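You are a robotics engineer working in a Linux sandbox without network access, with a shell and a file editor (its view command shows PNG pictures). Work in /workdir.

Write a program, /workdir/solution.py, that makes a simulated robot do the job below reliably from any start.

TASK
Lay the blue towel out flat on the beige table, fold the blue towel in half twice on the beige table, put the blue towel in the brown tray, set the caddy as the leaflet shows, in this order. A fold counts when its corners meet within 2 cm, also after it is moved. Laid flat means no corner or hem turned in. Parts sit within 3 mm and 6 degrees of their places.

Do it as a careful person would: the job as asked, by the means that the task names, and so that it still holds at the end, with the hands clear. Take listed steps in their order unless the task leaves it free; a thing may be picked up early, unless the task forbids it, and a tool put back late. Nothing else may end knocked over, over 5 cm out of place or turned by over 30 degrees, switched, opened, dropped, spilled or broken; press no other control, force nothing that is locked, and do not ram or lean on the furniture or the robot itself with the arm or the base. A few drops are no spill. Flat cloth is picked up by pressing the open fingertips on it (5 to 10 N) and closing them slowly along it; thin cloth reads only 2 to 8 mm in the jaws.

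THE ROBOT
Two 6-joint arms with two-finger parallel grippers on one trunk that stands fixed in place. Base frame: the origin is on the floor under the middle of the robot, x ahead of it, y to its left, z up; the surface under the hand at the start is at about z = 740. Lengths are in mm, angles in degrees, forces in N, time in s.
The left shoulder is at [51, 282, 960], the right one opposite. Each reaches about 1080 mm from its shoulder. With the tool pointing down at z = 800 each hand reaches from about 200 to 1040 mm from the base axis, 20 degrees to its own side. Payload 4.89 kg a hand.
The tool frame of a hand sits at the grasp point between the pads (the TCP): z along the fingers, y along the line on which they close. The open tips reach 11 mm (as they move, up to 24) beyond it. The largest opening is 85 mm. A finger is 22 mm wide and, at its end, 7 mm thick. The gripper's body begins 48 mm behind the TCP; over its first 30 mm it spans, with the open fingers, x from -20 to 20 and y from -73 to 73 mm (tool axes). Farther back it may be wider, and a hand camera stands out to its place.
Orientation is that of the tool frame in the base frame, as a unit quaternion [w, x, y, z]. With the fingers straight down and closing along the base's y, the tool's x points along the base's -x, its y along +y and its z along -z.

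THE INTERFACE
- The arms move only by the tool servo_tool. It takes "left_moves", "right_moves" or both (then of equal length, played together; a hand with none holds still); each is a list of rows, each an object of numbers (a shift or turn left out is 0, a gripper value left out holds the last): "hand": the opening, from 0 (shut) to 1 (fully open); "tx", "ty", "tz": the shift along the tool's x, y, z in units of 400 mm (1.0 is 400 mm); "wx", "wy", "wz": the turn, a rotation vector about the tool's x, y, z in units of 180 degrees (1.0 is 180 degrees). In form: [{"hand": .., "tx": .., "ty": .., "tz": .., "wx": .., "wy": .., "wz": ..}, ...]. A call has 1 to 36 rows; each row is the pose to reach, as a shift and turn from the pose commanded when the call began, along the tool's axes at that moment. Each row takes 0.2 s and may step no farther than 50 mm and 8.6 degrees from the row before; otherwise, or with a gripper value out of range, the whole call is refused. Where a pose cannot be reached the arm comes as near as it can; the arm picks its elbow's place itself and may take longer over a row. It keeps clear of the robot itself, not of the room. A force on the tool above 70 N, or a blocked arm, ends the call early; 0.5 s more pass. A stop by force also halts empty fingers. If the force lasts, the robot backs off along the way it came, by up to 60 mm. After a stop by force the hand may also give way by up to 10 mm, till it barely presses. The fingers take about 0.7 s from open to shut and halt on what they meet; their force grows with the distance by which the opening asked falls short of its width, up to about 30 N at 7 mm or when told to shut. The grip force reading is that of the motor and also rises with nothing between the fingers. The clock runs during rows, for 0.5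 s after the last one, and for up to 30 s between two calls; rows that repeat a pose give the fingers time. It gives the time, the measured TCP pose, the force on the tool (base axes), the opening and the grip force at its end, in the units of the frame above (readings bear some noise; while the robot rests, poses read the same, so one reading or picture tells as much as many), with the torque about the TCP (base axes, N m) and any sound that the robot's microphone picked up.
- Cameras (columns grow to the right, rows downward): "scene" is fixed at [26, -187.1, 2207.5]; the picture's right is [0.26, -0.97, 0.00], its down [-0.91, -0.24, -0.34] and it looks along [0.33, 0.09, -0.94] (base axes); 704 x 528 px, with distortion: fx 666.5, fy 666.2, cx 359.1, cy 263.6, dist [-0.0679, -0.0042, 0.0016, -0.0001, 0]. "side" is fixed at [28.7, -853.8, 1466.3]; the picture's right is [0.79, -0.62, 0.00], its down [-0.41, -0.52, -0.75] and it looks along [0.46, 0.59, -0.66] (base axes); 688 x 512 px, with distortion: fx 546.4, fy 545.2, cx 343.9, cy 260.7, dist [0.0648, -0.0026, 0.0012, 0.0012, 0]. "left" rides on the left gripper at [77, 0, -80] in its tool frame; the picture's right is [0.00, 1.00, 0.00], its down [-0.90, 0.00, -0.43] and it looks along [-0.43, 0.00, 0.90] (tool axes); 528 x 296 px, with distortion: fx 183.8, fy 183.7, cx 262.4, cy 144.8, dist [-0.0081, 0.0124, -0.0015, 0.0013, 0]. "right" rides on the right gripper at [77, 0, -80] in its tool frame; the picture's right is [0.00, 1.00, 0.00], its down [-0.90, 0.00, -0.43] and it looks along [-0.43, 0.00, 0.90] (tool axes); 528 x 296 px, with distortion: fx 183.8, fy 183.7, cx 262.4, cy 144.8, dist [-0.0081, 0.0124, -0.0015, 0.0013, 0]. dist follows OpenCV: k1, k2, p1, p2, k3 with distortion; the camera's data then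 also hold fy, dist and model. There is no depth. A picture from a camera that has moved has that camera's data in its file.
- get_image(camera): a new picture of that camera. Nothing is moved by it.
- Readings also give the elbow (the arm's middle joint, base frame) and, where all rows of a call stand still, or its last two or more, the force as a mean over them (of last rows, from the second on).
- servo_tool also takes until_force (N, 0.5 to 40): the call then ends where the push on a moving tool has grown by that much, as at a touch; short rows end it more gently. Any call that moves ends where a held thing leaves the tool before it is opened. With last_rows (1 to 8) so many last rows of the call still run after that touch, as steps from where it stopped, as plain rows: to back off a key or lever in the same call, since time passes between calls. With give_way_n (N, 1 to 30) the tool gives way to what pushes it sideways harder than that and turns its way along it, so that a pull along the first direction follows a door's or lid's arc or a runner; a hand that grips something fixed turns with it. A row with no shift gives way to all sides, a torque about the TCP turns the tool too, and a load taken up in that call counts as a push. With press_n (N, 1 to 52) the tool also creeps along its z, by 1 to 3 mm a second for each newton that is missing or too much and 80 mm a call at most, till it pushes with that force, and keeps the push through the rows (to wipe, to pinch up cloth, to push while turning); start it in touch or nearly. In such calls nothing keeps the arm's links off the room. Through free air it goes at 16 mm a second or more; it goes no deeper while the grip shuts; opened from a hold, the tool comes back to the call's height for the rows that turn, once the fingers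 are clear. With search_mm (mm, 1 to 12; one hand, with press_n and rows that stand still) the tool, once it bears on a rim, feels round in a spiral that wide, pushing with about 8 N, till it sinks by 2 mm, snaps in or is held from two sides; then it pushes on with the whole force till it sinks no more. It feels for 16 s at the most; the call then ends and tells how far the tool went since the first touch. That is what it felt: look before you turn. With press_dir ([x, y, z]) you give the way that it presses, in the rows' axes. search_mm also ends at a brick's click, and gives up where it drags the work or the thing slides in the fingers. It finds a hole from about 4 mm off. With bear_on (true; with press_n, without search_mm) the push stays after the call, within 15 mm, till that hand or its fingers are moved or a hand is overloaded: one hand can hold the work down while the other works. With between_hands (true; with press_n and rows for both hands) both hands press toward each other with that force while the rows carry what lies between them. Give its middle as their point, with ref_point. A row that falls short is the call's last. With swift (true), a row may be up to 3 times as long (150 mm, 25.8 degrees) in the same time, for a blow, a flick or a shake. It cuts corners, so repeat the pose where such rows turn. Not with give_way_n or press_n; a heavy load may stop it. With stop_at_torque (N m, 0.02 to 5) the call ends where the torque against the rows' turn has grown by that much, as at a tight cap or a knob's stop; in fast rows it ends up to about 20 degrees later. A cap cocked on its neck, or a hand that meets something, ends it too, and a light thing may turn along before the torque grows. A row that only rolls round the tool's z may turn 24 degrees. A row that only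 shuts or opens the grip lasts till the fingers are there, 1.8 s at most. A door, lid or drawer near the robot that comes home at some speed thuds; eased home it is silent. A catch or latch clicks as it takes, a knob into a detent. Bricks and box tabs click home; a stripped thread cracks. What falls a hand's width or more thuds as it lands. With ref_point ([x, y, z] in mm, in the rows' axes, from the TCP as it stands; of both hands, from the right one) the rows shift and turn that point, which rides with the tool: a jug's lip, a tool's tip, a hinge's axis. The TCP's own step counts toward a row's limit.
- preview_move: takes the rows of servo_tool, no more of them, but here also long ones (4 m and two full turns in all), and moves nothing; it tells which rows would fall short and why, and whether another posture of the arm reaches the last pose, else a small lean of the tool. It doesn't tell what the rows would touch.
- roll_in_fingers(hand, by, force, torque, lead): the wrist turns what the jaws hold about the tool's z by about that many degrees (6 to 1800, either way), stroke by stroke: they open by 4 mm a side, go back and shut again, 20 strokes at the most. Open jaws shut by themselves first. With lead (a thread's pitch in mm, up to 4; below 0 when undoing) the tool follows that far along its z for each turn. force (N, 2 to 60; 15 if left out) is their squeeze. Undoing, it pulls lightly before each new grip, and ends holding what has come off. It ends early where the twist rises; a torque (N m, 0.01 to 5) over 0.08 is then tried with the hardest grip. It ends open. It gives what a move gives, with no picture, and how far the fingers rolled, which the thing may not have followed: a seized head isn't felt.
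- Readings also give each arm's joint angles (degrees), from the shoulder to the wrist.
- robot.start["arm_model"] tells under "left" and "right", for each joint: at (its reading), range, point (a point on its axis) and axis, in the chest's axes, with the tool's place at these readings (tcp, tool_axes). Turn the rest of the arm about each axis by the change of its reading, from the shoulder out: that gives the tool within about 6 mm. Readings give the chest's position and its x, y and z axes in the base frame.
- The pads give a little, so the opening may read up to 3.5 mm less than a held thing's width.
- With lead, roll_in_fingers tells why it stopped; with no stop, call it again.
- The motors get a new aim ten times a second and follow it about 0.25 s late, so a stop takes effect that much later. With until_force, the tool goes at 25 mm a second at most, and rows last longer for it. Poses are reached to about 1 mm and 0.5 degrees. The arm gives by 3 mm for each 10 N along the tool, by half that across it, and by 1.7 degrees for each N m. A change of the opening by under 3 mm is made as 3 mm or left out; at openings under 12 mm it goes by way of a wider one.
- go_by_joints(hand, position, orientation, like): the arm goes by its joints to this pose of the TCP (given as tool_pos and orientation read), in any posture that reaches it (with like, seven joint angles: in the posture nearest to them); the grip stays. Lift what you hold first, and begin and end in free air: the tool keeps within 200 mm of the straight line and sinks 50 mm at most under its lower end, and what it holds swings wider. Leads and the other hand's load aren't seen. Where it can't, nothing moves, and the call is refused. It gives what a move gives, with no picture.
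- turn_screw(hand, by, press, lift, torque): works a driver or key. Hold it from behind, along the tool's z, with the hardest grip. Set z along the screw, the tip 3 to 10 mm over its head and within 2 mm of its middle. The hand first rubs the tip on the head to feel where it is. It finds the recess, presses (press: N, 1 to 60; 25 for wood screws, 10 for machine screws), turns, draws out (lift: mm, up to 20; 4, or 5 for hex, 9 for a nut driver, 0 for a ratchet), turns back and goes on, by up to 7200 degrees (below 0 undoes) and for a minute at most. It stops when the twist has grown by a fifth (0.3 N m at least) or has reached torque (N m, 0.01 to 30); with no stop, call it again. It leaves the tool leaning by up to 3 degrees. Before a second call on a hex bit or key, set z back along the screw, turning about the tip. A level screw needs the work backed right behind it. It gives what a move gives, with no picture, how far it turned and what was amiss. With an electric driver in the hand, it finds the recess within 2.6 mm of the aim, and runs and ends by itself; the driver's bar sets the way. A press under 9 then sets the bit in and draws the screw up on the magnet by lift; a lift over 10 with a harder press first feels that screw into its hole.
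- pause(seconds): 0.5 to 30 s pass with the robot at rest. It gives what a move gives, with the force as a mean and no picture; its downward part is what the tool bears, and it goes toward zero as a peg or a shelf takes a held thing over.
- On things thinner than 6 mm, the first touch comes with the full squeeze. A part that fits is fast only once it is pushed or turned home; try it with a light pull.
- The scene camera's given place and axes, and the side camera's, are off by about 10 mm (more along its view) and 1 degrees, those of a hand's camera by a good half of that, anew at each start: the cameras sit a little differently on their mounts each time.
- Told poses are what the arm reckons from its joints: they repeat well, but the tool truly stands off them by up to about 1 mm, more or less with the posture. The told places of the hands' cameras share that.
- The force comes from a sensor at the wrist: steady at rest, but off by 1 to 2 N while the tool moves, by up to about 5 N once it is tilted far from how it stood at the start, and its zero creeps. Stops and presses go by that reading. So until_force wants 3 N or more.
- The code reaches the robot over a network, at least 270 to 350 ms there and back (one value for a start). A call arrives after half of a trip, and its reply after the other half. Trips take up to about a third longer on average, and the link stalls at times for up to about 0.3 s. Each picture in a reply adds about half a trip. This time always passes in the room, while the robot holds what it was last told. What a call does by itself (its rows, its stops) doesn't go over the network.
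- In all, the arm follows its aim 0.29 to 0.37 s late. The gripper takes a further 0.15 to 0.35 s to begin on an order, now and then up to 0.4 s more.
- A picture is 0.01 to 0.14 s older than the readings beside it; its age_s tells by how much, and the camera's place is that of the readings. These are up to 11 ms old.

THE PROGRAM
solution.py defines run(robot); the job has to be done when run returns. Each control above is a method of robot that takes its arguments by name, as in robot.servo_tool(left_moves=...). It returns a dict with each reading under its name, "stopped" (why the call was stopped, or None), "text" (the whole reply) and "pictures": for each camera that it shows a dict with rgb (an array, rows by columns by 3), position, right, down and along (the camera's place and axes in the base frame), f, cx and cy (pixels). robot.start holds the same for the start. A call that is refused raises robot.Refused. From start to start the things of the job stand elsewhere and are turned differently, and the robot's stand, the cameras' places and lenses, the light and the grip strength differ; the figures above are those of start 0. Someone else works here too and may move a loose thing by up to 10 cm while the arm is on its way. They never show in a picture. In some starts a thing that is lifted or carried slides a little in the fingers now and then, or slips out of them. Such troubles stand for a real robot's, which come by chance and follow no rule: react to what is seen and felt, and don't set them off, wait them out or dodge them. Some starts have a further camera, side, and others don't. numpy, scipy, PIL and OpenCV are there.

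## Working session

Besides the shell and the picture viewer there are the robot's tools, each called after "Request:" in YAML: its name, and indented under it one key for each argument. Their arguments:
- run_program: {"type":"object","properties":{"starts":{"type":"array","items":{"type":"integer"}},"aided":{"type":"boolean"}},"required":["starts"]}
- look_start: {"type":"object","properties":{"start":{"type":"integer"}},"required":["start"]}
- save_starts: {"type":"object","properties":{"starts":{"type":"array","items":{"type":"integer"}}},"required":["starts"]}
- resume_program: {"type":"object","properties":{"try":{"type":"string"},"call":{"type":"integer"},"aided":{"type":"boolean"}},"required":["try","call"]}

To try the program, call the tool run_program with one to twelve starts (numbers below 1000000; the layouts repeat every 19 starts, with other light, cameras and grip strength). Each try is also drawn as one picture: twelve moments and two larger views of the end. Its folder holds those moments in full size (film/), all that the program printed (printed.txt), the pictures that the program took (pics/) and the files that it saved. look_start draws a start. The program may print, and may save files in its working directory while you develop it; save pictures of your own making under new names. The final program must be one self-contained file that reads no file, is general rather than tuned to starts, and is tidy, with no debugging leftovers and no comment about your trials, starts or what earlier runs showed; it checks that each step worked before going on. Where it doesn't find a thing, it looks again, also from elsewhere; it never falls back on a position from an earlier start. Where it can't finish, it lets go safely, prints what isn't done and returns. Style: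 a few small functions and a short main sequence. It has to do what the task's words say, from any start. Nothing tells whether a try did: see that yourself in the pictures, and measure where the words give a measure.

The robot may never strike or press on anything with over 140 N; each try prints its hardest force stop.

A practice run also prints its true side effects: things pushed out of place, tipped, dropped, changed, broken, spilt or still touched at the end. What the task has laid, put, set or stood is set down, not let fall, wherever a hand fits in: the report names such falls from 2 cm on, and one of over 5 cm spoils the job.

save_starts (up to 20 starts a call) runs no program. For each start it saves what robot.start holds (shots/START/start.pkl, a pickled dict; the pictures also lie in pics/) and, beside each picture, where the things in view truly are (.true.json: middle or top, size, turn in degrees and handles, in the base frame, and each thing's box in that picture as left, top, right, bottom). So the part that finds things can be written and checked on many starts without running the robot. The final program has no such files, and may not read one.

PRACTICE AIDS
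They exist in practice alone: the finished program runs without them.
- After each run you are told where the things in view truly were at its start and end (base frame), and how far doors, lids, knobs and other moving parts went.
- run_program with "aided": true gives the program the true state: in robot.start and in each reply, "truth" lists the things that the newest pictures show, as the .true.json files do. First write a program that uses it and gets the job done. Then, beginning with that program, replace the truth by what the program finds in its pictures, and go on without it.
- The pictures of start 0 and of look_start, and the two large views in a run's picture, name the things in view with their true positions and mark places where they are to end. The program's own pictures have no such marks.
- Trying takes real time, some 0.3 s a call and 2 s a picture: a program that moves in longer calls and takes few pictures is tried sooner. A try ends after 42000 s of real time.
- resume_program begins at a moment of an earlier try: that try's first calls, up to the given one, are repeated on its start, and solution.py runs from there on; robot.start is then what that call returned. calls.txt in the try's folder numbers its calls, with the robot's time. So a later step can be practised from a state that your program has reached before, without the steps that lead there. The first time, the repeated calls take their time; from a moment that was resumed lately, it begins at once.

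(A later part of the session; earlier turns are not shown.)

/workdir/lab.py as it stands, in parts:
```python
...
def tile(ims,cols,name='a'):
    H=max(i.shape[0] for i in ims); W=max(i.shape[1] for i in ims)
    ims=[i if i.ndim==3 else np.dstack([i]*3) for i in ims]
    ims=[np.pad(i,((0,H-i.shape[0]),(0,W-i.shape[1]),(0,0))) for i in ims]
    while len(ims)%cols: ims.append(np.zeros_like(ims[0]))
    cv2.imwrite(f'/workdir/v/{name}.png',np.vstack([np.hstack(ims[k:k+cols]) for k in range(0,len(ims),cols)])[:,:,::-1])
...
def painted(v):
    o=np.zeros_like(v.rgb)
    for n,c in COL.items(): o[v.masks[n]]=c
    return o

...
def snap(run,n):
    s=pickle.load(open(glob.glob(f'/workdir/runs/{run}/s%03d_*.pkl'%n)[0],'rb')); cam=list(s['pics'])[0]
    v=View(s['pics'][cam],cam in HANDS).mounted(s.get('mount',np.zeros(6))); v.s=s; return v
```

```bash
cd /workdir && cat src/room.py src/parts.py src/dev.py exp/e8.py mk.sh lg.sh show.py lab.py
```

```text
# ---------------------------------------------------------------- the room

TRAVEL_Z = 900.0
PARTS = (MUG, JAR, LID, DISH, SOAP)


def stance(hand, place, z, yaw=None, width=None):
    return Pose(at(place, z), yaw, lean_to_reach(hand, at(place, z)), width)


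def in_easy_reach(hand, place):
    return ARM_BASE[hand] + along(bearing(hand, place)) * np.clip(distance(hand, place), 360, 780)


def table_corners(view):
    """The least and the greatest x and y of the table top in a view."""
    chart = Chart((700, 0), 1100, 5.0)
    top = ndimage.binary_opening(view.plan(view.masks["beige"], chart, TABLE_Z) > 0.5, iterations=4)
    labels = ndimage.label(ndimage.binary_dilation(top, iterations=10))[0]
    if top.sum() < 4000:
        raise Trouble("the table is not in view")
    return np.percentile(chart.grid[top & (labels == np.bincount(labels[top]).argmax())], [0.3, 99.7], axis=0)


class Room:
    """The robot and what it has found out about the table."""

    def __init__(self, robot):
        self.rig = Rig(robot)
        self.mounts = {hand: np.zeros(6) for hand in HANDS}
        self.poses, self.feet = {}, dict.fromkeys((CADDY, TRAY, *PARTS), TABLE_Z)
        self.table = self.zone = None

    def look(self, hand):
        return View(self.rig.picture(hand)).mounted(self.mounts[hand])

    def travel(self, hand, place, z, yaw=None, width=None):
        """Take an empty hand over the things on the table to a new place."""
        here = self.rig.aim[hand].pos
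        path = [Pose(at(here, TRAVEL_Z))] * int(here[2] < TRAVEL_Z - 10)
        path += [stance(hand, place, max(z, TRAVEL_Z), yaw, width)] + [stance(hand, place, z)] * int(z < TRAVEL_Z)
        return self.rig.move({hand: path}, hold=1)

    def look_from(self, hand, place, z, yaw=0.0):
        self.travel(hand, place, z, yaw, OPEN)
        return self.look(hand)

    def post(self, hand):
        """Where a hand waits and overlooks its own side of the table."""
        return in_easy_reach(hand, (self.table[0, 0] + 170, self.table[:, 1].mean() + SIDE[hand] * 380))

    def stand_by(self, hand):
        if size(self.rig.aim[hand].pos - at(self.post(hand), 1100)) > 20:
            self.travel(hand, self.post(hand), 1100, 0.0)

    def overviews(self, hand):
        """Views of this hand's side of the table, from one place after another."""
        for shift, yaw in (((0, 0), 0), ((-40, -150), -30), ((60, 60), 30), ((100, -260), 0)):
            yield self.look_from(hand, in_easy_reach(hand, self.post(hand) + np.multiply(shift, (1, SIDE[hand]))), 1100, yaw * SIDE[hand])

    def search(self, hand, shape):
        """Look for a thing all over the table."""
        views = []
        for view in self.overviews(hand):
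            views.append(view)
            pose = spot(views, shape, self.poses.get(shape, at(self.post(hand), 0)), 700, self.feet[shape], 0.55)
            if pose is not None and (len(views) > 1 or shape not in PARTS):
                return pose
        raise Trouble(f"the {shape.name} is not to be found")

    def locate(self, hand, shape, yaw, z=TRAVEL_Z):
        """Find a thing's exact pose from above it, and search for it if it is no longer there."""
        for _ in range(4):
            old = self.poses[shape]
            pose = spot([self.look_from(hand, old, z, yaw)], shape, old, 160, self.feet[shape])
            self.poses[shape] = self.search(hand, shape) if pose is None else pose
            if pose is not None and size(pose[:2] - old[:2]) < 25:
                return pose
        raise Trouble(f"the {shape.name} is not clearly seen")

    def calibrate(self, hand, shape, z):
        """Find a thing and, by looking at it from all round, how the hand's camera sits."""
        for _ in range(3):
            pose = self.poses[shape] = self.search(hand, shape)
            views = [self.look(hand)]
            for yaw, rise, lean in ((-70, 0, 0), (-25, 110, 18), (20, 0, 0), (75, 50, 0)):
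                place = pose[:2] + along(yaw) * (20 - 5 * lean)
                self.rig.move({hand: [Pose(at(place, z + rise), yaw, lean_to_reach(hand, at(place, z + rise)) + along(yaw) * lean)]}, hold=1)
                views.append(self.look(hand))
            error = mount_error(views, shape, pose)
            if error is not None:
                self.mounts[hand] = error
                return [view.mounted(error) for view in views]
        raise Trouble(f"the {hand} camera's views of the {shape.name} disagree")


def footprint(room, shape):
    return posed(shape.points, room.poses[shape], 0)[:, :2]


def survey(room):
    """Find the table and everything on it, and choose where the towel is to lie."""
    room.table = table_corners(View(room.rig.picture("scene"), on_hand=False))
    room.rig.move({hand: [Pose(at(room.rig.aim[hand].pos, 1100)), stance(hand, room.post(hand), 1100)] for hand in HANDS})
    views = room.calibrate("right", TRAY, 990)
    room.poses[TRAY] = spot(views, TRAY, room.poses[TRAY], 50, least=0)
    room.stand_by("right")
    views = room.calibrate("left", CADDY, 910)
    room.poses[CADDY] = facing_the_mug(views[3], spot(views, CADDY, room.poses[CADDY], 50, least=0))
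    views += itertools.islice(room.overviews("left"), 2)
    for shape in PARTS:
        pose = spot(views, shape, at(room.post("left"), 0), 600)
        room.poses[shape] = room.search("left", shape) if pose is None else pose
    edge = table_corners(room.look_from("left", in_easy_reach("left", room.post("left") - (110, 60)), 1100))
    room.table[0, 0], room.table[1, 1] = edge[0, 0], edge[1, 1]
    room.zone = towel_zone(room)


def towel_zone(room):
    """The middle of the flat towel: between tray and caddy, and as near the robot as the arms can work."""
    y = (footprint(room, TRAY)[:, 1].max() + footprint(room, CADDY)[:, 1].min()) / 2 + 5
    nearest = [ARM_BASE[h][0] + math.sqrt(max(280 ** 2 - (y + SIDE[h] * 200 - ARM_BASE[h][1]) ** 2, 0)) for h in HANDS]
    return np.array([max(room.table[0, 0] + 45, *nearest) + TOWEL[0] / 2, y])


# ---------------------------------------------------------------- picking and placing

# span: what the jaws close on; tips: the fingertips' height above the foot; turn: the hand's yaw from the part's
# length; side: how far to the hand's left the part's middle lies; play: how much wider the jaws open.
Grip = namedtuple("Grip", "span tips turn side play")
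GRIPS = {MUG: Grip(56, 48, 0, 0, 20), JAR: Grip(48, 34, 0, 0, 20), LID: Grip(15, 15, 0, 0, 20),
         DISH: Grip(4, 10.5, 0, 27, 20), SOAP: Grip(73, 11, 90, 0, 12)}
SEAT_DEPTH = 8.0


def hand_place(shape, pose, yaw):
    return pose[:2] - across(along(yaw)) * GRIPS[shape].side


def hand_height(shape, foot):
    return foot + GRIPS[shape].tips + tip_reach(GRIPS[shape].span)


def finger_room(room, shape, pose, yaw):
    """The least gap between the open hand, down at this part, and the other parts."""
    grip, gaps = GRIPS[shape], [60.0]
    for other in PARTS:
        if other is not shape:
            knuckles = room.feet[other] + other.height > room.feet[shape] + grip.tips + 25
            half = np.array([20 if knuckles else 11, (grip.span + grip.play) / 2 + (33 if knuckles else 8)])
            offsets = (footprint(room, other) - hand_place(shape, pose, yaw)) @ np.c_[along(yaw), across(along(yaw))]
            gaps.append((np.abs(offsets) - half).max(1).min())
    return min(gaps)


def best_yaw(room, shape, pose, wish):
    """A yaw that suits the part, leaves the fingers room and is near the wished one."""
    yaws = np.arange(-90, 91, 15) if shape.round else wrap(pose[2] + GRIPS[shape].turn + np.array([0, 180]))
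    return max((y for y in yaws if abs(y) <= 120), key=lambda y: min(finger_room(room, shape, pose, y), 12) - abs(y - wish) / 60)


def pick(room, shape, wish):
    """Take a part with the left hand. Returns its pose as it was taken."""
    rig, grip, foot = room.rig, GRIPS[shape], room.feet[shape]
    for _ in range(4):
        yaw = best_yaw(room, shape, room.poses[shape], wish)
        pose = room.locate("left", shape, yaw, foot + shape.height + 80)
        yaw = best_yaw(room, shape, pose, yaw) if not shape.round else yaw
        place = hand_place(shape, pose, yaw)
        rig.go("left", at(place, foot + shape.height + 32), yaw, np.zeros(2), grip.span + grip.play, hold=1)
        if is_gone(room.look("left"), shape, pose, foot):
            continue
        if not rig.go("left", at(place, hand_height(shape, foot)), until_force=6):
            rig.go("left", width=grip.span + 4, jaw_speed=50)
            rig.go("left", width=max(grip.span - 12, 0), hold=1)
            say(rig, "grip " + shape.name, ["left"])
            if max(grip.span - 6, 1) < rig.width("left") < grip.span + 4:
                return pose
            rig.go("left", width=grip.span + grip.play)
        rig.go("left", at(place, foot + shape.height + 80))
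    raise Trouble(f"the {shape.name} could not be gripped")


def carry_height(room, shape, start, end):
    """The least height of the part's foot at which it and the hand clear what stands on the way."""
    way, foot = np.linspace(start[:2], end[:2], 30), TABLE_Z
    for other in (CADDY, *PARTS):
        if other is not shape:
            outline = cv2.convexHull(footprint(room, other).astype(np.float32))
            gap = -max(cv2.pointPolygonTest(outline, tuple(map(float, p)), True) for p in way)
            top = room.feet[other] + other.height
            if gap < 80 + GRIPS[shape].side:
                foot = max(foot, top if gap < shape.length / 2 + 14 else top - GRIPS[shape].tips - 22)
    return foot + 14


def carry(room, shape, target, foot, yaw):
    """Bring the held part to just above its target. Returns why that failed, or None."""
    rig, place = room.rig, hand_place(shape, target, yaw)
    high = hand_height(shape, max(carry_height(room, shape, room.poses[shape], target), foot + 14))
    return rig.move({"left": [Pose(at(rig.aim["left"].pos, high)), Pose(at(place, high), yaw)]}, speed=160, hold=1)


def lower(room, shape, foot, seek):
    """Lower the held part till it rests at this height; feel for its seat if it stops on the rim."""
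    rig = room.rig
    rest = at(rig.aim["left"].pos, hand_height(shape, foot))
    rig.go("left", rest + UP * (SEAT_DEPTH + 5), speed=120)
    rig.go("left", rest - UP * 6, speed=15, until_force=4)
    say(rig, "down %.1f" % (rig.position("left")[2] - rest[2]), ["left"])
    if seek and rig.position("left")[2] > rest[2] + 2.5:
        rig.go("left", hold=2, press_n=8, search_mm=5)
        say(rig, "sought %.1f" % (rig.position("left")[2] - rest[2]), ["left"])
        print(rig.state["text"].split("\n")[0][:300])
    return rig.position("left")[2] < rest[2] + 2.5


def release(room, shape, pose, foot):
    rig = room.rig
    rig.go("left", width=GRIPS[shape].span + 12, jaw_speed=60, hold=1)
    rig.go("left", at(rig.aim["left"].pos, foot + shape.height + 80), speed=150)
    room.poses[shape], room.feet[shape] = pose, foot


def parking_place(room, shape):
    """The roomiest spot of bare table beyond the towel's zone that the left arm reaches well."""
    view = next(room.overviews("left"))
    chart = Chart(room.post("left"), 400, 5.0)
    bare = view.plan(view.masks["beige"], chart, TABLE_Z) > 0.5
    x, y = np.moveaxis(chart.grid, -1, 0)
    gaps = ndimage.distance_transform_edt(bare | (y < room.zone[1] + 290)) * chart.step
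    reach = np.linalg.norm(chart.grid - ARM_BASE["left"], axis=-1)
    fits = (y > room.zone[1] + CLEAR + shape.length / 2) & (x < footprint(room, CADDY)[:, 0].max()) & (reach > 310) & (reach < 850)
    merit = np.where(fits, np.minimum(gaps, 75) - np.linalg.norm(chart.grid - room.poses[shape][:2], axis=-1) / 100, 0)
    if merit.max() < shape.length / 2:
        raise Trouble(f"there is no room to put the {shape.name} aside")
    return chart.place(np.unravel_index(merit.argmax(), merit.shape))


def clear_the_zone(room):
    """Put the parts that stand in the towel's way aside."""
    for shape in PARTS:
        if footprint(room, shape)[:, 1].min() < room.zone[1] + CLEAR - 15:
            place = parking_place(room, shape)
            pose = pick(room, shape, 0)
            yaw = room.rig.aim["left"].yaw
            carry(room, shape, at(place, pose[2]), TABLE_Z, yaw)
            room.look("left")
            lower(room, shape, TABLE_Z, False)
            release(room, shape, at(place, pose[2]), TABLE_Z)


def seat(room, shape):
    """Where the leaflet puts a part: its pose, the height of its foot, and the yaw of the hand that sets it."""
    caddy, floor = room.poses[CADDY], TABLE_Z + CADDY.height - SEAT_DEPTH
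    yaw = wrap(caddy[2])
    if shape is LID:
        return room.poses[JAR], floor + JAR.height - 7, yaw
    if shape is SOAP:
        return room.poses[DISH], floor + 4, yaw
    offset = {MUG: MUG_SEAT, JAR: JAR_SEAT, DISH: DISH_SEAT}[shape]
    return at(caddy[:2] + along(yaw) * offset, yaw - 90), floor, yaw - 90 * (shape is DISH)


def set_part(room, shape):
    room.locate("left", CADDY, 0, 930)
    target, foot, yaw = seat(room, shape)
    pick(room, shape, yaw)
    room.look("left")
    carry(room, shape, target, foot, yaw)
    room.look("left")
    lower(room, shape, foot, shape is not SOAP)
    room.look("left")
    release(room, shape, target, foot)
    view = room.look("left")
    pose = spot([view], shape, target, 20, foot, 0.0)
    print("SET", shape.name, "off", (pose - target).round(1), spot.share, "target", target.round(1), truth(room.rig, TRUE[shape.name]))


import pickle, sys, time as _time
sys.stdout = open("log.txt", "w", buffering=1)
np.set_printoptions(precision=1, suppress=True)
TRUE = {"mug": "tooth mug", "bud jar": "bud jar", "jar lid": "jar lid", "soap dish": "guest soap dish", "soap": "pink guest soap", "caddy": "basin caddy", "tray": "towel tray"}
_n = [0]
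def truth(rig, name="blue towel"):
    t = rig.state.get("truth")
    if isinstance(t, dict):
        t = t.get("things", t)
    for a in t or []:
        if a["name"] == name:
            return {k: v for k, v in a.items() if k in ("centre", "yaw", "tilt", "foot_top_z", "own_corners", "lies_open")}
def say(rig, tag, hands=HANDS):
    print(tag, "t=%.1f" % rig.state["time"], "stop:", rig.state["stopped"] and rig.state["stopped"][:60], *["| %s %s F %s w %.1f g %.1f" % (h[0], rig.state[h + "_tool_pos"], rig.state[h + "_contact_force"], rig.width(h), rig.state[h + "_grasp_force"]) for h in hands])
_look = Room.look
def _l(self, hand):
    view = _look(self, hand)
    _n[0] += 1
    f = sys._getframe(1)
    while f.f_code.co_name in ("look_from", "overviews", "<listcomp>", "<genexpr>"):
        f = f.f_back
    tag = f.f_code.co_name.replace("_", "")
    st = {k: v for k, v in self.rig.state.items() if k not in ("pictures", "arm_model")}
    pickle.dump({"pics": {hand: self.rig.state["pictures"][hand]}, "state": st, "mount": self.mounts[hand], "zone": self.zone, "table": self.table,
                 "poses": {s.name: (p, self.feet[s]) for s, p in self.poses.items()}}, open("s%03d_%s.pkl" % (_n[0], tag), "wb"))
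    print("LOOK", _n[0], tag, hand, "t=%.1f" % st["time"], *([truth(self.rig)] if "towel" in tag else []))
    return view
Room.look = _l
_settle = Rig.settle
def _s(self, goals, pressed):
    why = _settle(self, goals, pressed)
    if why and "force on the tool changed" not in why:
        print("WHY t=%.1f" % self.state["time"], why, {h: (g.pos.round(), round(float(g.yaw)), g.lean.round(), self.position(h), self.state[h + "_joint angles"]) for h, g in goals.items()})
    return why
Rig.settle = _s
_init = Trouble.__init__
def _t(self, *a):
    print("TROUBLE", *a)
    _init(self, *a)
Trouble.__init__ = _t
TOWEL = (270.0, 455.0)
CLEAR = 320.0
def run(robot):
    room = Room(robot)
    survey(room)
    print("SURVEY", room.table, room.zone, room.mounts, {s.name: p for s, p in room.poses.items()})
    clear_the_zone(room)
    for shape in PARTS:
        set_part(room, shape)
    room.locate("left", CADDY, 0, 930)
    room.stand_by("left")
#!/bin/bash
cat "$@" > /workdir/solution.py && python3 -m py_compile /workdir/solution.py && wc -l /workdir/solution.py
#!/bin/bash
# lg.sh RUNGLOB REGEX
for d in /workdir/runs/$1; do echo "== ${d##*/}"; grep -E "$2" $d/log.txt | sed -E 's/stop: stopped in row[^|]*/S /; s/stop: None//; s/\.0([],])/\1/g' | cut -c1-${3:-170}; done
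import sys,glob,pickle,cv2,numpy as np
# usage: show.py RUNGLOB cam1,cam2 [n1,n2..|tag1,tag2|-] cols width
runs=sorted(r for g in sys.argv[1].split(',') for r in glob.glob(f'/workdir/runs/{g}'))
cams=sys.argv[2].split(',')
sel=sys.argv[3].split(',') if len(sys.argv)>3 and sys.argv[3]!='-' else None
cols=int(sys.argv[4]) if len(sys.argv)>4 else 2
W=int(sys.argv[5]) if len(sys.argv)>5 else 528
ims=[]
for run in runs:
  for f in sorted(glob.glob(run+'/s[0-9]*.pkl')):
    name=f.split('/')[-1][:-4]; n=int(name[1:4])
    if sel and str(n) not in sel and name[5:] not in sel: continue
    d=pickle.load(open(f,'rb'))
    for c in cams:
        if c in d['pics']:
            im=d['pics'][c]['rgb'][:,:,::-1].copy()
            im=cv2.resize(im,(W,int(im.shape[0]*W/im.shape[1])),interpolation=cv2.INTER_AREA if W<im.shape[1] else cv2.INTER_CUBIC)
            cv2.putText(im,run.split('start')[-1]+' '+name+' '+c,(4,14),0,0.5,(0,255,255),1); ims.append(im)
rows=[]
for k in range(0,len(ims),cols):
    r=ims[k:k+cols]; H=max(i.shape[0] for i in r)
    r=[np.pad(i,((0,H-i.shape[0]),(0,0),(0,0))) for i in r]
    r=np.hstack(r); rows.append(np.pad(r,((0,0),(0,W*cols-r.shape[1]),(0,0))))
cv2.imwrite('/workdir/v/a.png',np.vstack(rows))
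import pickle,glob,sys,json,time
exec(open('/workdir/src/base.py').read()); exec(open('/workdir/src/view.py').read()); exec(open('/workdir/src/shapes.py').read())
TR=pickle.load(open('/workdir/truth.pkl','rb'))
def snaps(run,tag=None):
    out=[]
    for f in sorted(glob.glob(f'/workdir/runs/{run}/s[0-9]*.pkl')):
        if tag is None or f.split('/')[-1][5:-4] in tag.split(','): out.append(pickle.load(open(f,'rb')))
    return out
def views(run,tag,cam): return [View(s["pics"][cam],cam in HANDS).mounted(s.get("mount",np.zeros(6))) for s in snaps(run,tag) if cam in s['pics']]
def tile(ims,cols,name='a'):
    H=max(i.shape[0] for i in ims); W=max(i.shape[1] for i in ims)
    ims=[i if i.ndim==3 else np.dstack([i]*3) for i in ims]
    ims=[np.pad(i,((0,H-i.shape[0]),(0,W-i.shape[1]),(0,0))) for i in ims]
    while len(ims)%cols: ims.append(np.zeros_like(ims[0]))
    cv2.imwrite(f'/workdir/v/{name}.png',np.vstack([np.hstack(ims[k:k+cols]) for k in range(0,len(ims),cols)])[:,:,::-1])
S9=[1,4,5,8,9,12,14,15,16,18]
np.set_printoptions(precision=2,suppress=True,linewidth=200)
COL={'beige':(200,180,120),'white':(255,255,255),'teal':(0,200,150),'brown':(130,60,0),'pink':(255,100,200),'blue':(0,60,255)}
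def painted(v):
    o=np.zeros_like(v.rgb)
    for n,c in COL.items(): o[v.masks[n]]=c
    return o

NM={'mug':('tooth mug',MUG),'jar':('bud jar',JAR),'lid':('jar lid',LID),'dish':('guest soap dish',DISH),'soap':('pink guest soap',SOAP),'caddy':('basin caddy',CADDY),'tray':('towel tray',TRAY)}
def true_pose(k,tag):
    t=TR[k][NM[tag][0]]; return np.array([*t['centre'][:2],t['yaw']+(90 if tag in('dish','soap','tray') else 0)])
def snap(run,n):
    s=pickle.load(open(glob.glob(f'/workdir/runs/{run}/s%03d_*.pkl'%n)[0],'rb')); cam=list(s['pics'])[0]
    v=View(s['pics'][cam],cam in HANDS).mounted(s.get('mount',np.zeros(6))); v.s=s; return v
```

```bash
cd /workdir && cat exp/common.py exp/e5.py exp/e6.py
```

```text
import sys
sys.stdout = open("log.txt", "w", buffering=1)
_settle = Rig.settle
def _s(self, goals, pressed):
    why = _settle(self, goals, pressed)
    if why and "force on the tool changed" not in why:
        print("WHY t=%.1f" % self.state["time"], why, "||", self.state["text"].split("\n")[-1][:300], {h: (g.pos.round(), round(float(g.yaw)), g.lean.round(), self.state[h + "_joint angles"]) for h, g in goals.items()})
    return why
Rig.settle = _s
ZERO = np.zeros(2)
def stance(hand, p, yaw, width=None):
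    return Pose(p, yaw, lean_to_reach(hand, p), width)

def overview(rig, hand, c, tag, z=1040, yaw=0):
    p = at(np.asarray(c[:2]) - along(yaw) * 10, z)
    rig.move({hand: [stance(hand, p, yaw, 85)]}, hold=1)
    return View(snap(rig, tag, (hand,))[hand])

def inward(view, c, radius=45):
    m = blueness(view.plan(c, radius, c[2])) > 0.12
    i, j = np.nonzero(m)
    d = np.c_[radius - i, radius - j]
    d = d[np.linalg.norm(d, axis=1) < radius]
    return unit(d.mean(0))

def pinch(rig, hand, p, yaw, width, tag, press=7, lean=ZERO):
    z = TABLE_Z + tip_reach(width)
    rig.move({hand: [Pose(at(p, 860), yaw, lean, width), Pose(at(p, z + 22))]})
    rig.go(hand, at(p, z - 10), speed=50, until_force=4)
    say(rig, "touch", [hand])
    snap(rig, tag + "touch", (hand,))
    rig.go(hand, width=0, jaw_speed=30, press_n=press, hold=2)
    say(rig, "shut", [hand])
    snap(rig, tag + "shut", (hand,))

def high(hand, P, z, lean=70):
    b = bearing(hand, P)
    return Pose(at(P, z), b - 90 * SIDE[hand], along(b) * lean)

def corners(rig):
    rig.picture("scene")
    return np.array(truth(rig)["own_corners"])

def take_tip(rig, taker, P):
    way = bearing(taker, P)
    holder = OTHER[taker]
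    rig.go(taker, at(P - along(way) * 130, 980), way, along(way) * 55, 85, hold=1)
    snap(rig, "tipA", (taker,))
    c = corners(rig); tip = c[np.argmin(c[:, 2])]
    drop = tip[2] - 870
    for k in (0.5, 1):
        rig.go(holder, at(P, 1420 - drop * k), hold=1)
        snap(rig, "tipB", (taker,))
    c = corners(rig); tip = c[np.argmin(c[:, 2])]
    g = tip + UP * 18 - rig.axes(taker)[:, 2] * 8
    rig.move({taker: [Pose(g - at(along(way), 0) * 70), Pose(g)]}, speed=150)
    snap(rig, "tipD", (taker,))
    rig.go(taker, width=0, jaw_speed=100, hold=2)
    say(rig, "took")
    snap(rig, "tipE", (taker,))

def bridge(c, half, z, lean=ZERO):
    return {h: Pose(np.array([c[0], c[1] + SIDE[h] * half, z]), -90 * SIDE[h], lean) for h in HANDS}

def both(rig, *poses, **kw):
    return rig.move({h: [p[h] for p in poses] for h in HANDS}, **kw)

def stretch(rig, c, half, z):
    both(rig, bridge(c, half, z))
    both(rig, bridge(c, half + 70, z), until_force=3)
    say(rig, "taut")
    return size(rig.position("left") - rig.position("right")) / 2

def hem_pinch(rig, hems, depth=35, width=50, tilt=0, press=7):
    """hems: hand -> (point on hem, inward unit)"""
    poses = {}
    for h, (p, d) in hems.items():
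        yaw = wrap(heading(d) + 90, 180) 
        if abs(yaw) > 60: yaw = -SIDE[h] * abs(yaw) if yaw * SIDE[h] < 0 else yaw - SIDE[h] * 180
        c = p[:2] + d * (depth - width / 2)
        poses[h] = Pose(at(c, 850), yaw, d * tilt, width)
    both_(rig, poses, {h: Pose(at(q.pos, TABLE_Z + tip_reach(width) + 25)) for h, q in poses.items()})
    for h, q in poses.items():
        rig.go(h, at(q.pos, TABLE_Z + tip_reach(width) - 10), speed=50, until_force=4)
        say(rig, "touch", [h])
        snap(rig, "touch", (h,))
        d = at(hems[h][1], 0); p0 = rig.aim[h].pos
        rig.move({h: [Pose(p0 + d * (width - 12) / 2, width=12), Pose(width=0)]}, speed=20, press_n=press)
        say(rig, "shut", [h])
        snap(rig, "shut", (h,))

def both_(rig, *poses, **kw):
    return rig.move({h: [p[h] for p in poses] for h in poses[0]}, **kw)

def carry_over(rig, ends, peak, low, lean=0):
    starts = {h: rig.aim[h].pos for h in ends}
    path = []
    for s, z in ((0.08, 0.4), (0.25, 0.85), (0.5, 1), (0.75, 0.75), (0.92, 0.3), (1, 0)):
        path.append({h: Pose(at(starts[h][:2] + (ends[h] - starts[h][:2]) * s, starts[h][2] + low * s + peak * z), lean=-unit(ends[h] - starts[h][:2]) * lean * s) for h in ends})
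    both_(rig, *path, speed=120)


def run(robot):
    t0 = _time.time()
    rig = Rig(robot)
    T = np.array(truth(rig, "beige table")["top"][:2])
    P = np.array([np.clip(600, T[0] - 270, T[0] - 80), np.clip(0, T[1] - 150, T[1] + 80)])
    hand = "right" if T[1] < 0 else "left"
    other = OTHER[hand]
    rig.go(other, at(ARM_BASE[other] + (380, 0), 1050))
    c = np.array(truth(rig)["centre"])
    rig.go(hand, at(c, 900))
    pinch(rig, hand, c, 0, 50, "heap")
    rig.move({hand: [Pose(at(c, 900)), high(hand, P, 1100, 20), high(hand, P, 1420)]})
    take_tip(rig, other, P)
    # swap
    b = along(bearing(hand, P))
    rig.move({other: [high(other, P + (0, SIDE[other] * 90), 1150, 30), high(other, P, 1420)],
              hand: [Pose(at(P + (0, SIDE[hand] * 110), 1250), bearing(hand, P), b * 40), Pose(at(P + (0, SIDE[hand] * 110), 1220))]})
    rig.go(hand, width=85, hold=2)
    rig.go(hand, at(P - b * 130 + (0, SIDE[hand] * 60), 1180))
    snap(rig, "swapped")
    take_tip(rig, hand, P)
    Z = T + (-200, -10)
    both(rig, bridge(P, 180, 1100))
    half = stretch(rig, Z, 215, 1080) - 8
    snap(rig, "taut")
    both(rig, bridge(T + (-20, 0), half, 1000), bridge(T + (-60, 0), half, 920), bridge(T + (-290, 0), half, 815), speed=150)
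    snap(rig, "laid")
    rig.go("right", rig.aim["right"].pos + (-10, 25, -25))
    rig.go("right", width=50, hold=2)
    rig.go("right", at(rig.position("right"), 950))
    view = overview(rig, "right", T + (-180, -130), "top", 1000)
    c = corners(rig)
    k = int(np.argmin(np.linalg.norm(c - rig.position("left"), axis=1)))
    D = min((c[(k + 1) % 4], c[(k + 3) % 4]), key=lambda q: q[1])
    d = inward(view, D)
    yaw = wrap(heading(d) + 90, 180)
    pinch(rig, "right", D[:2] + d * 16, yaw, 50, "D")
    rig.go("right", rig.aim["right"].pos + UP * 60)
    Z = T + (-200, -25)
    both(rig, bridge(Z, 170, 1080))
    half = stretch(rig, Z, 180, 1080) - 6
    snap(rig, "long")
    both(rig, bridge(T + (0, -25), half, 1030), bridge(T + (-30, -25), half, 960), bridge(T + (-180, -25), half, 820), bridge(T + (-310, -25), half, 775), speed=150)
    snap(rig, "laid")
    both(rig, {h: Pose(width=40) for h in HANDS}, jaw_speed=100, hold=2)
    both(rig, {h: Pose(rig.aim[h].pos + (-15, 0, 100)) for h in HANDS})
    rig.go("left", at(T + (-250, 400), 1050), 0)
    overview(rig, "right", T + (-190, -25), "top")
    print(_time.time() - t0)


def run(robot):
    t0 = _time.time()
    rig = Rig(robot)
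    c = corners(rig)
    rig.go("left", at(c[3], 950))
    hem_pinch(rig, {"right": (c[0] + (0, 25, 0), np.array([-1., 0])), "left": (c[3] + (0, -25, 0), np.array([-1., 0]))})
    both_(rig, {h: Pose(rig.aim[h].pos + UP * 8) for h in HANDS}, {h: Pose(rig.aim[h].pos + (75, 10, 8)) for h in HANDS}, speed=100)
    snap(rig, "dragged", ("left", "right"))
    c = corners(rig)
    ends = {"right": c[1, :2] + (35, 25), "left": c[2, :2] + (35, -25)}
    print("ends", ends)
    carry_over(rig, ends, 65, 10)
    say(rig, "over")
    snap(rig, "over", ("left", "right"))
    both_(rig, {h: Pose(width=30) for h in HANDS})
    snap(rig, "open", ("left", "right"))
    both_(rig, {h: Pose(rig.aim[h].pos + (-20, 0, 50)) for h in HANDS}, {h: Pose(rig.aim[h].pos + (-20, 0, 150)) for h in HANDS}, speed=100)
    rig.go("left", at(c[3] + (-100, 250, 0), 1050), 0)
    overview(rig, "right", truth(rig)["centre"], "top")
    c = corners(rig)
    a, b = (c[2] + c[3]) / 2 + (62, 0, 0), (c[0] + c[1]) / 2 + (62, 0, 0)
    d = unit((b - a)[:2])
    hem_pinch(rig, {"right": (a, d)}, tilt=5)
    carry_over(rig, {"right": b[:2] - d * 35}, 120, 18)
    snap(rig, "over", ("right",))
    rig.go("right", width=35)
    p = rig.aim["right"].pos
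    rig.move({"right": [Pose(p + at(d * 20, 50)), Pose(p + at(d * 20, 150))]}, speed=100)
    overview(rig, "right", truth(rig)["centre"], "top")
    print(_time.time() - t0)
```

View /workdir/start0/pics/000_scene.png

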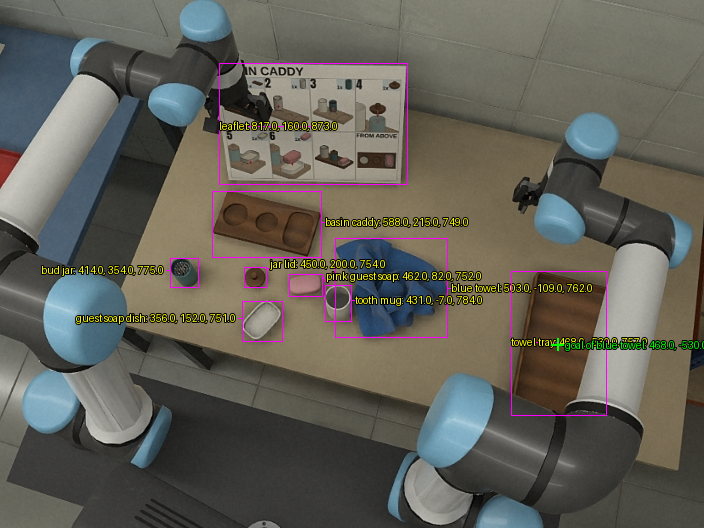

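```bash
cd /workdir && cat runs/010_start17/log.txt | cut -c1-220 | tail -60; ls runs/010_start17 | head -80
```

```text
LOOK 1 search right t=4.6
LOOK 2 calibrate right t=4.6
LOOK 3 calibrate right t=8.7
LOOK 4 calibrate right t=11.7
LOOK 5 calibrate right t=14.8
LOOK 6 calibrate right t=18.0
LOOK 7 search left t=23.4
LOOK 8 calibrate left t=23.4
LOOK 9 calibrate left t=27.6
LOOK 10 calibrate left t=30.6
LOOK 11 calibrate left t=33.6
LOOK 12 calibrate left t=36.8
LOOK 13 survey left t=40.9
LOOK 14 survey left t=43.5
LOOK 15 survey left t=48.7
SURVEY [[ 570.  -706.8]
 [1295.   600. ]] [750. -56.] {'left': array([-2.2,  1.2, -1.6, -0.1, -0.2,  0.2]), 'right': array([-0.3, -2.4, 10.1, -0.1,  0. , -0.3])} {'tray': array([ 768.7, -430.9,    0.4]), 'caddy': array([888.7, 315. ,  89.9]), '
LOOK 16 parkingplace left t=51.0
LOOK 17 locate left t=53.8
LOOK 18 pick left t=55.9
grip mug t=63.2 stop: None | l [724.6, 220.4, 807.3] F [0.0, 0.1, 0.5] w 55.6 g 19.9
LOOK 19 clearthezone left t=66.5
down 0.0 t=70.6 stop: stopped in row 7 (left hand): the force on the tool changed  | l [649.8, 466.7, 807.4] F [0.7, -0.1, 0.9] w 55.6 g 20.2
LOOK 20 parkingplace left t=76.6
LOOK 21 locate left t=80.2
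LOOK 22 pick left t=83.0
grip soap dish t=93.3 stop: None | l [626.7, 65.8, 776.2] F [0.2, -0.4, 4.8] w 4.4 g 9.5
LOOK 23 clearthezone left t=98.0
down 2.2 t=102.2 stop: stopped in row 7 (left hand): the force on the tool changed  | l [829.6, 481.6, 776.6] F [0.6, -0.2, 1.0] w 4.0 g 9.6
LOOK 24 locate left t=108.0
LOOK 25 locate left t=112.3
LOOK 26 pick left t=114.4
grip mug t=121.7 stop: None | l [649.4, 467.8, 807.4] F [0.7, 0.1, 0.2] w 55.6 g 19.9
LOOK 27 setpart left t=121.7
LOOK 28 setpart left t=125.5
down -2.2 t=130.0 stop: stopped in row 7 (left hand): the force on the tool changed  | l [888.2, 392.2, 815.2] F [0.2, 0.2, 1.6] w 55.6 g 20.3
LOOK 29 setpart left t=130.0
LOOK 30 setpart left t=133.9
SET mug off [-0.4 -0.9  1.9] [np.float64(0.79)] target [888.5 392.5  -0.1] {'centre': [888.0, 391.0, 792.0], 'yaw': -96.0, 'tilt': 0, 'foot_top_z': [748.0, 836.0]}
LOOK 31 locate left t=138.2
LOOK 32 locate left t=142.7
LOOK 33 pick left t=144.7
grip bud jar t=151.6 stop: None | l [767.0, 362.6, 794.7] F [0.2, -0.1, 0.7] w 47.6 g 19.6
LOOK 34 setpart left t=151.6
LOOK 35 setpart left t=154.6
down -2.1 t=158.8 stop: stopped in row 7 (left hand): the force on the tool changed  | l [889.4, 314.1, 802.8] F [0.4, 0.0, 0.6] w 47.6 g 20.2
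LOOK 36 setpart left t=158.8
LOOK 37 setpart left t=162.8
SET bud jar off [ 1.1 -0.2  2. ] [np.float64(1.0)] target [888.9 313.7  -0.2] {'centre': [889.0, 313.0, 783.0], 'yaw': 141.0, 'tilt': 0, 'foot_top_z': [748.0, 818.0]}
LOOK 38 locate left t=167.0
LOOK 39 locate left t=171.7
LOOK 40 pick left t=174.5
LOOK 41 locate left t=178.1
LOOK 42 pick left t=180.8
LOOK 43 locate left t=184.2
LOOK 44 pick left t=186.9
LOOK 45 locate left t=190.4
LOOK 46 pick left t=193.1
TROUBLE the jar lid could not be gripped
calls.txt
film
film.png
log.txt
pics
printed.txt
s001_search.pkl
s002_calibrate.pkl
s003_calibrate.pkl
s004_calibrate.pkl
s005_calibrate.pkl
s006_calibrate.pkl
s007_search.pkl
s008_calibrate.pkl
s009_calibrate.pkl
s010_calibrate.pkl
s011_calibrate.pkl
s012_calibrate.pkl
s013_survey.pkl
s014_survey.pkl
s015_survey.pkl
s016_parkingplace.pkl
s017_locate.pkl
s018_pick.pkl
s019_clearthezone.pkl
s020_parkingplace.pkl
s021_locate.pkl
s022_pick.pkl
s023_clearthezone.pkl
s024_locate.pkl
s025_locate.pkl
s026_pick.pkl
s027_setpart.pkl
s028_setpart.pkl
s029_setpart.pkl
s030_setpart.pkl
s031_locate.pkl
s032_locate.pkl
s033_pick.pkl
s034_setpart.pkl
s035_setpart.pkl
s036_setpart.pkl
s037_setpart.pkl
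s038_locate.pkl
s039_locate.pkl
s040_pick.pkl
s041_locate.pkl
s042_pick.pkl
s043_locate.pkl
s044_pick.pkl
s045_locate.pkl
s046_pick.pkl
solution.py
```

```bash
cd /workdir && python3 show.py '010_start17' left 18,19,22,23,27,28,29,30,35,37,39,40 3 528
```

```text
(no output)
```

View /workdir/v/a.png

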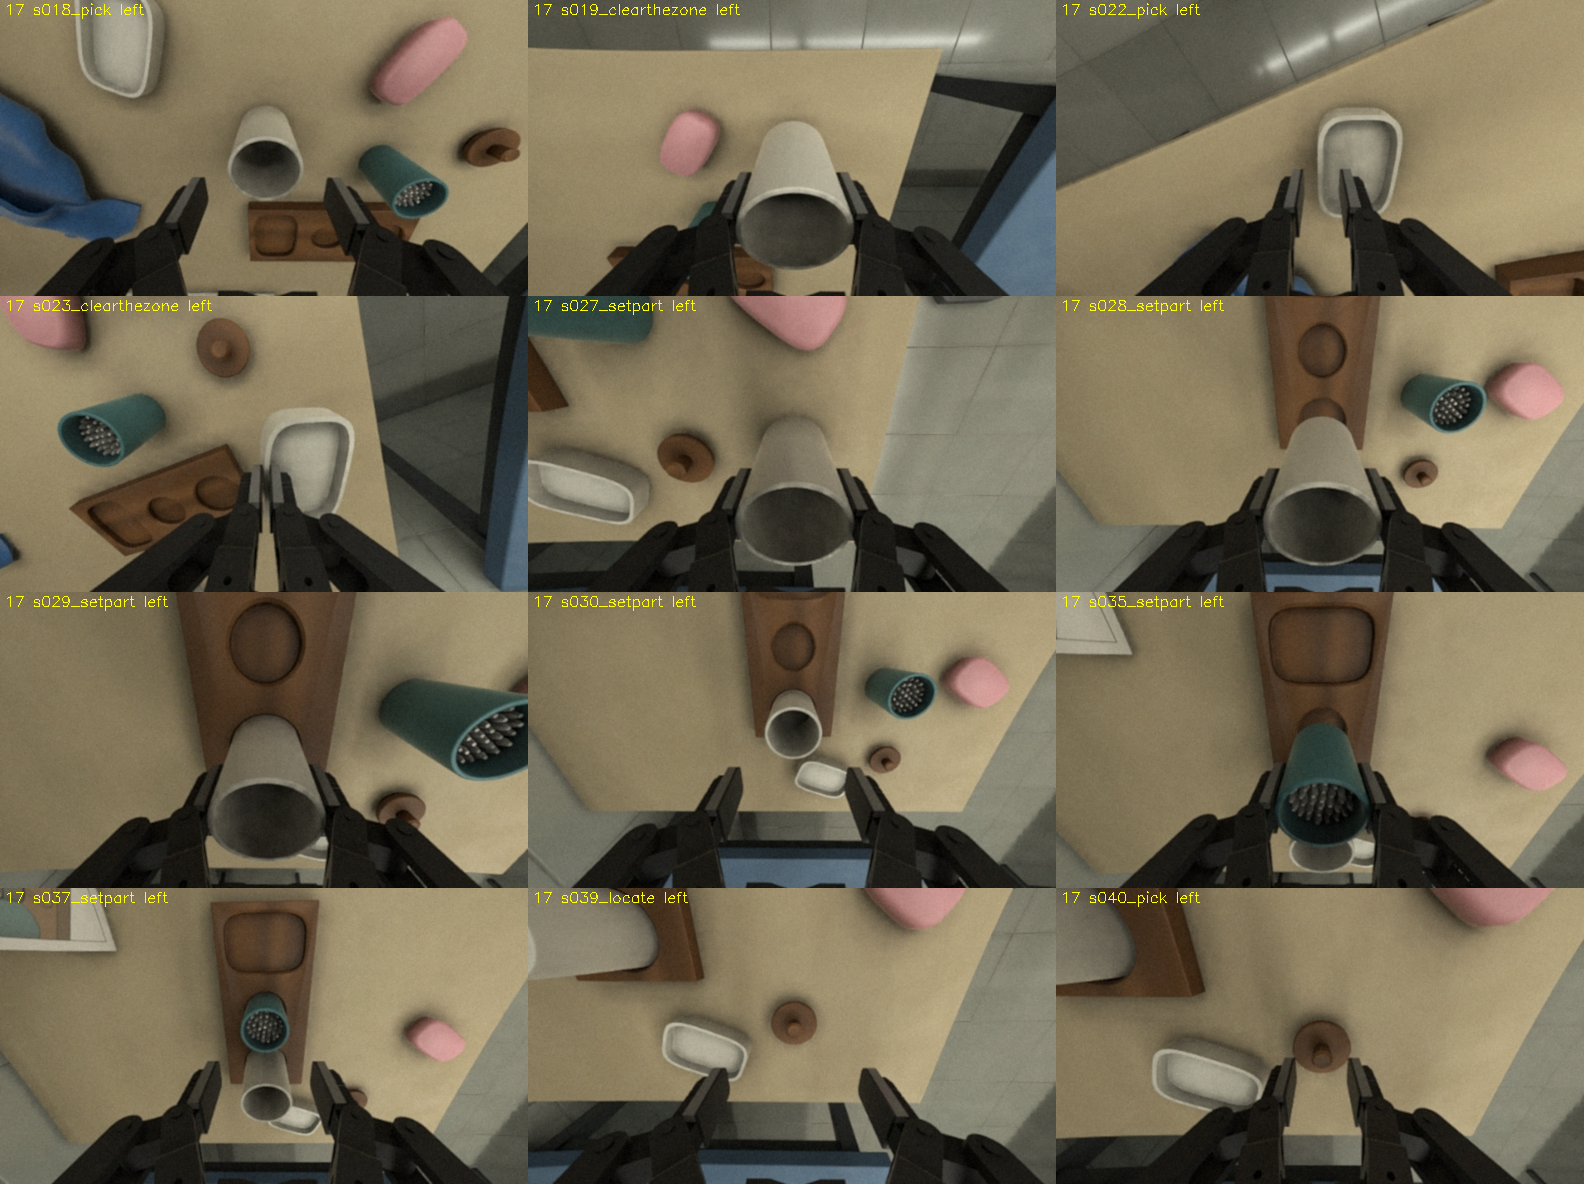

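```bash
cd /workdir && cat > t1.py <<'E'
from lab import *
ims=[]
for run,n in [('010_start17',18),('010_start17',26),('010_start17',28),('010_start17',30),('010_start17',37),('010_start17',40)]:
    v=snap(run,n); ims+= [v.rgb[:,100:428],painted(v)[:,100:428]]
for run in ('010_start14','010_start18'):
    fs=sorted(glob.glob(f'runs/{run}/s*_pick.pkl'))
    for f in fs[-2:]+fs[:1]:
        v=snap(run,int(f.split('/')[-1][1:4])); ims+= [v.rgb[:,100:428],painted(v)[:,100:428]]
tile(ims,6)
E
python3 t1.py
```

```text
(no output)
```

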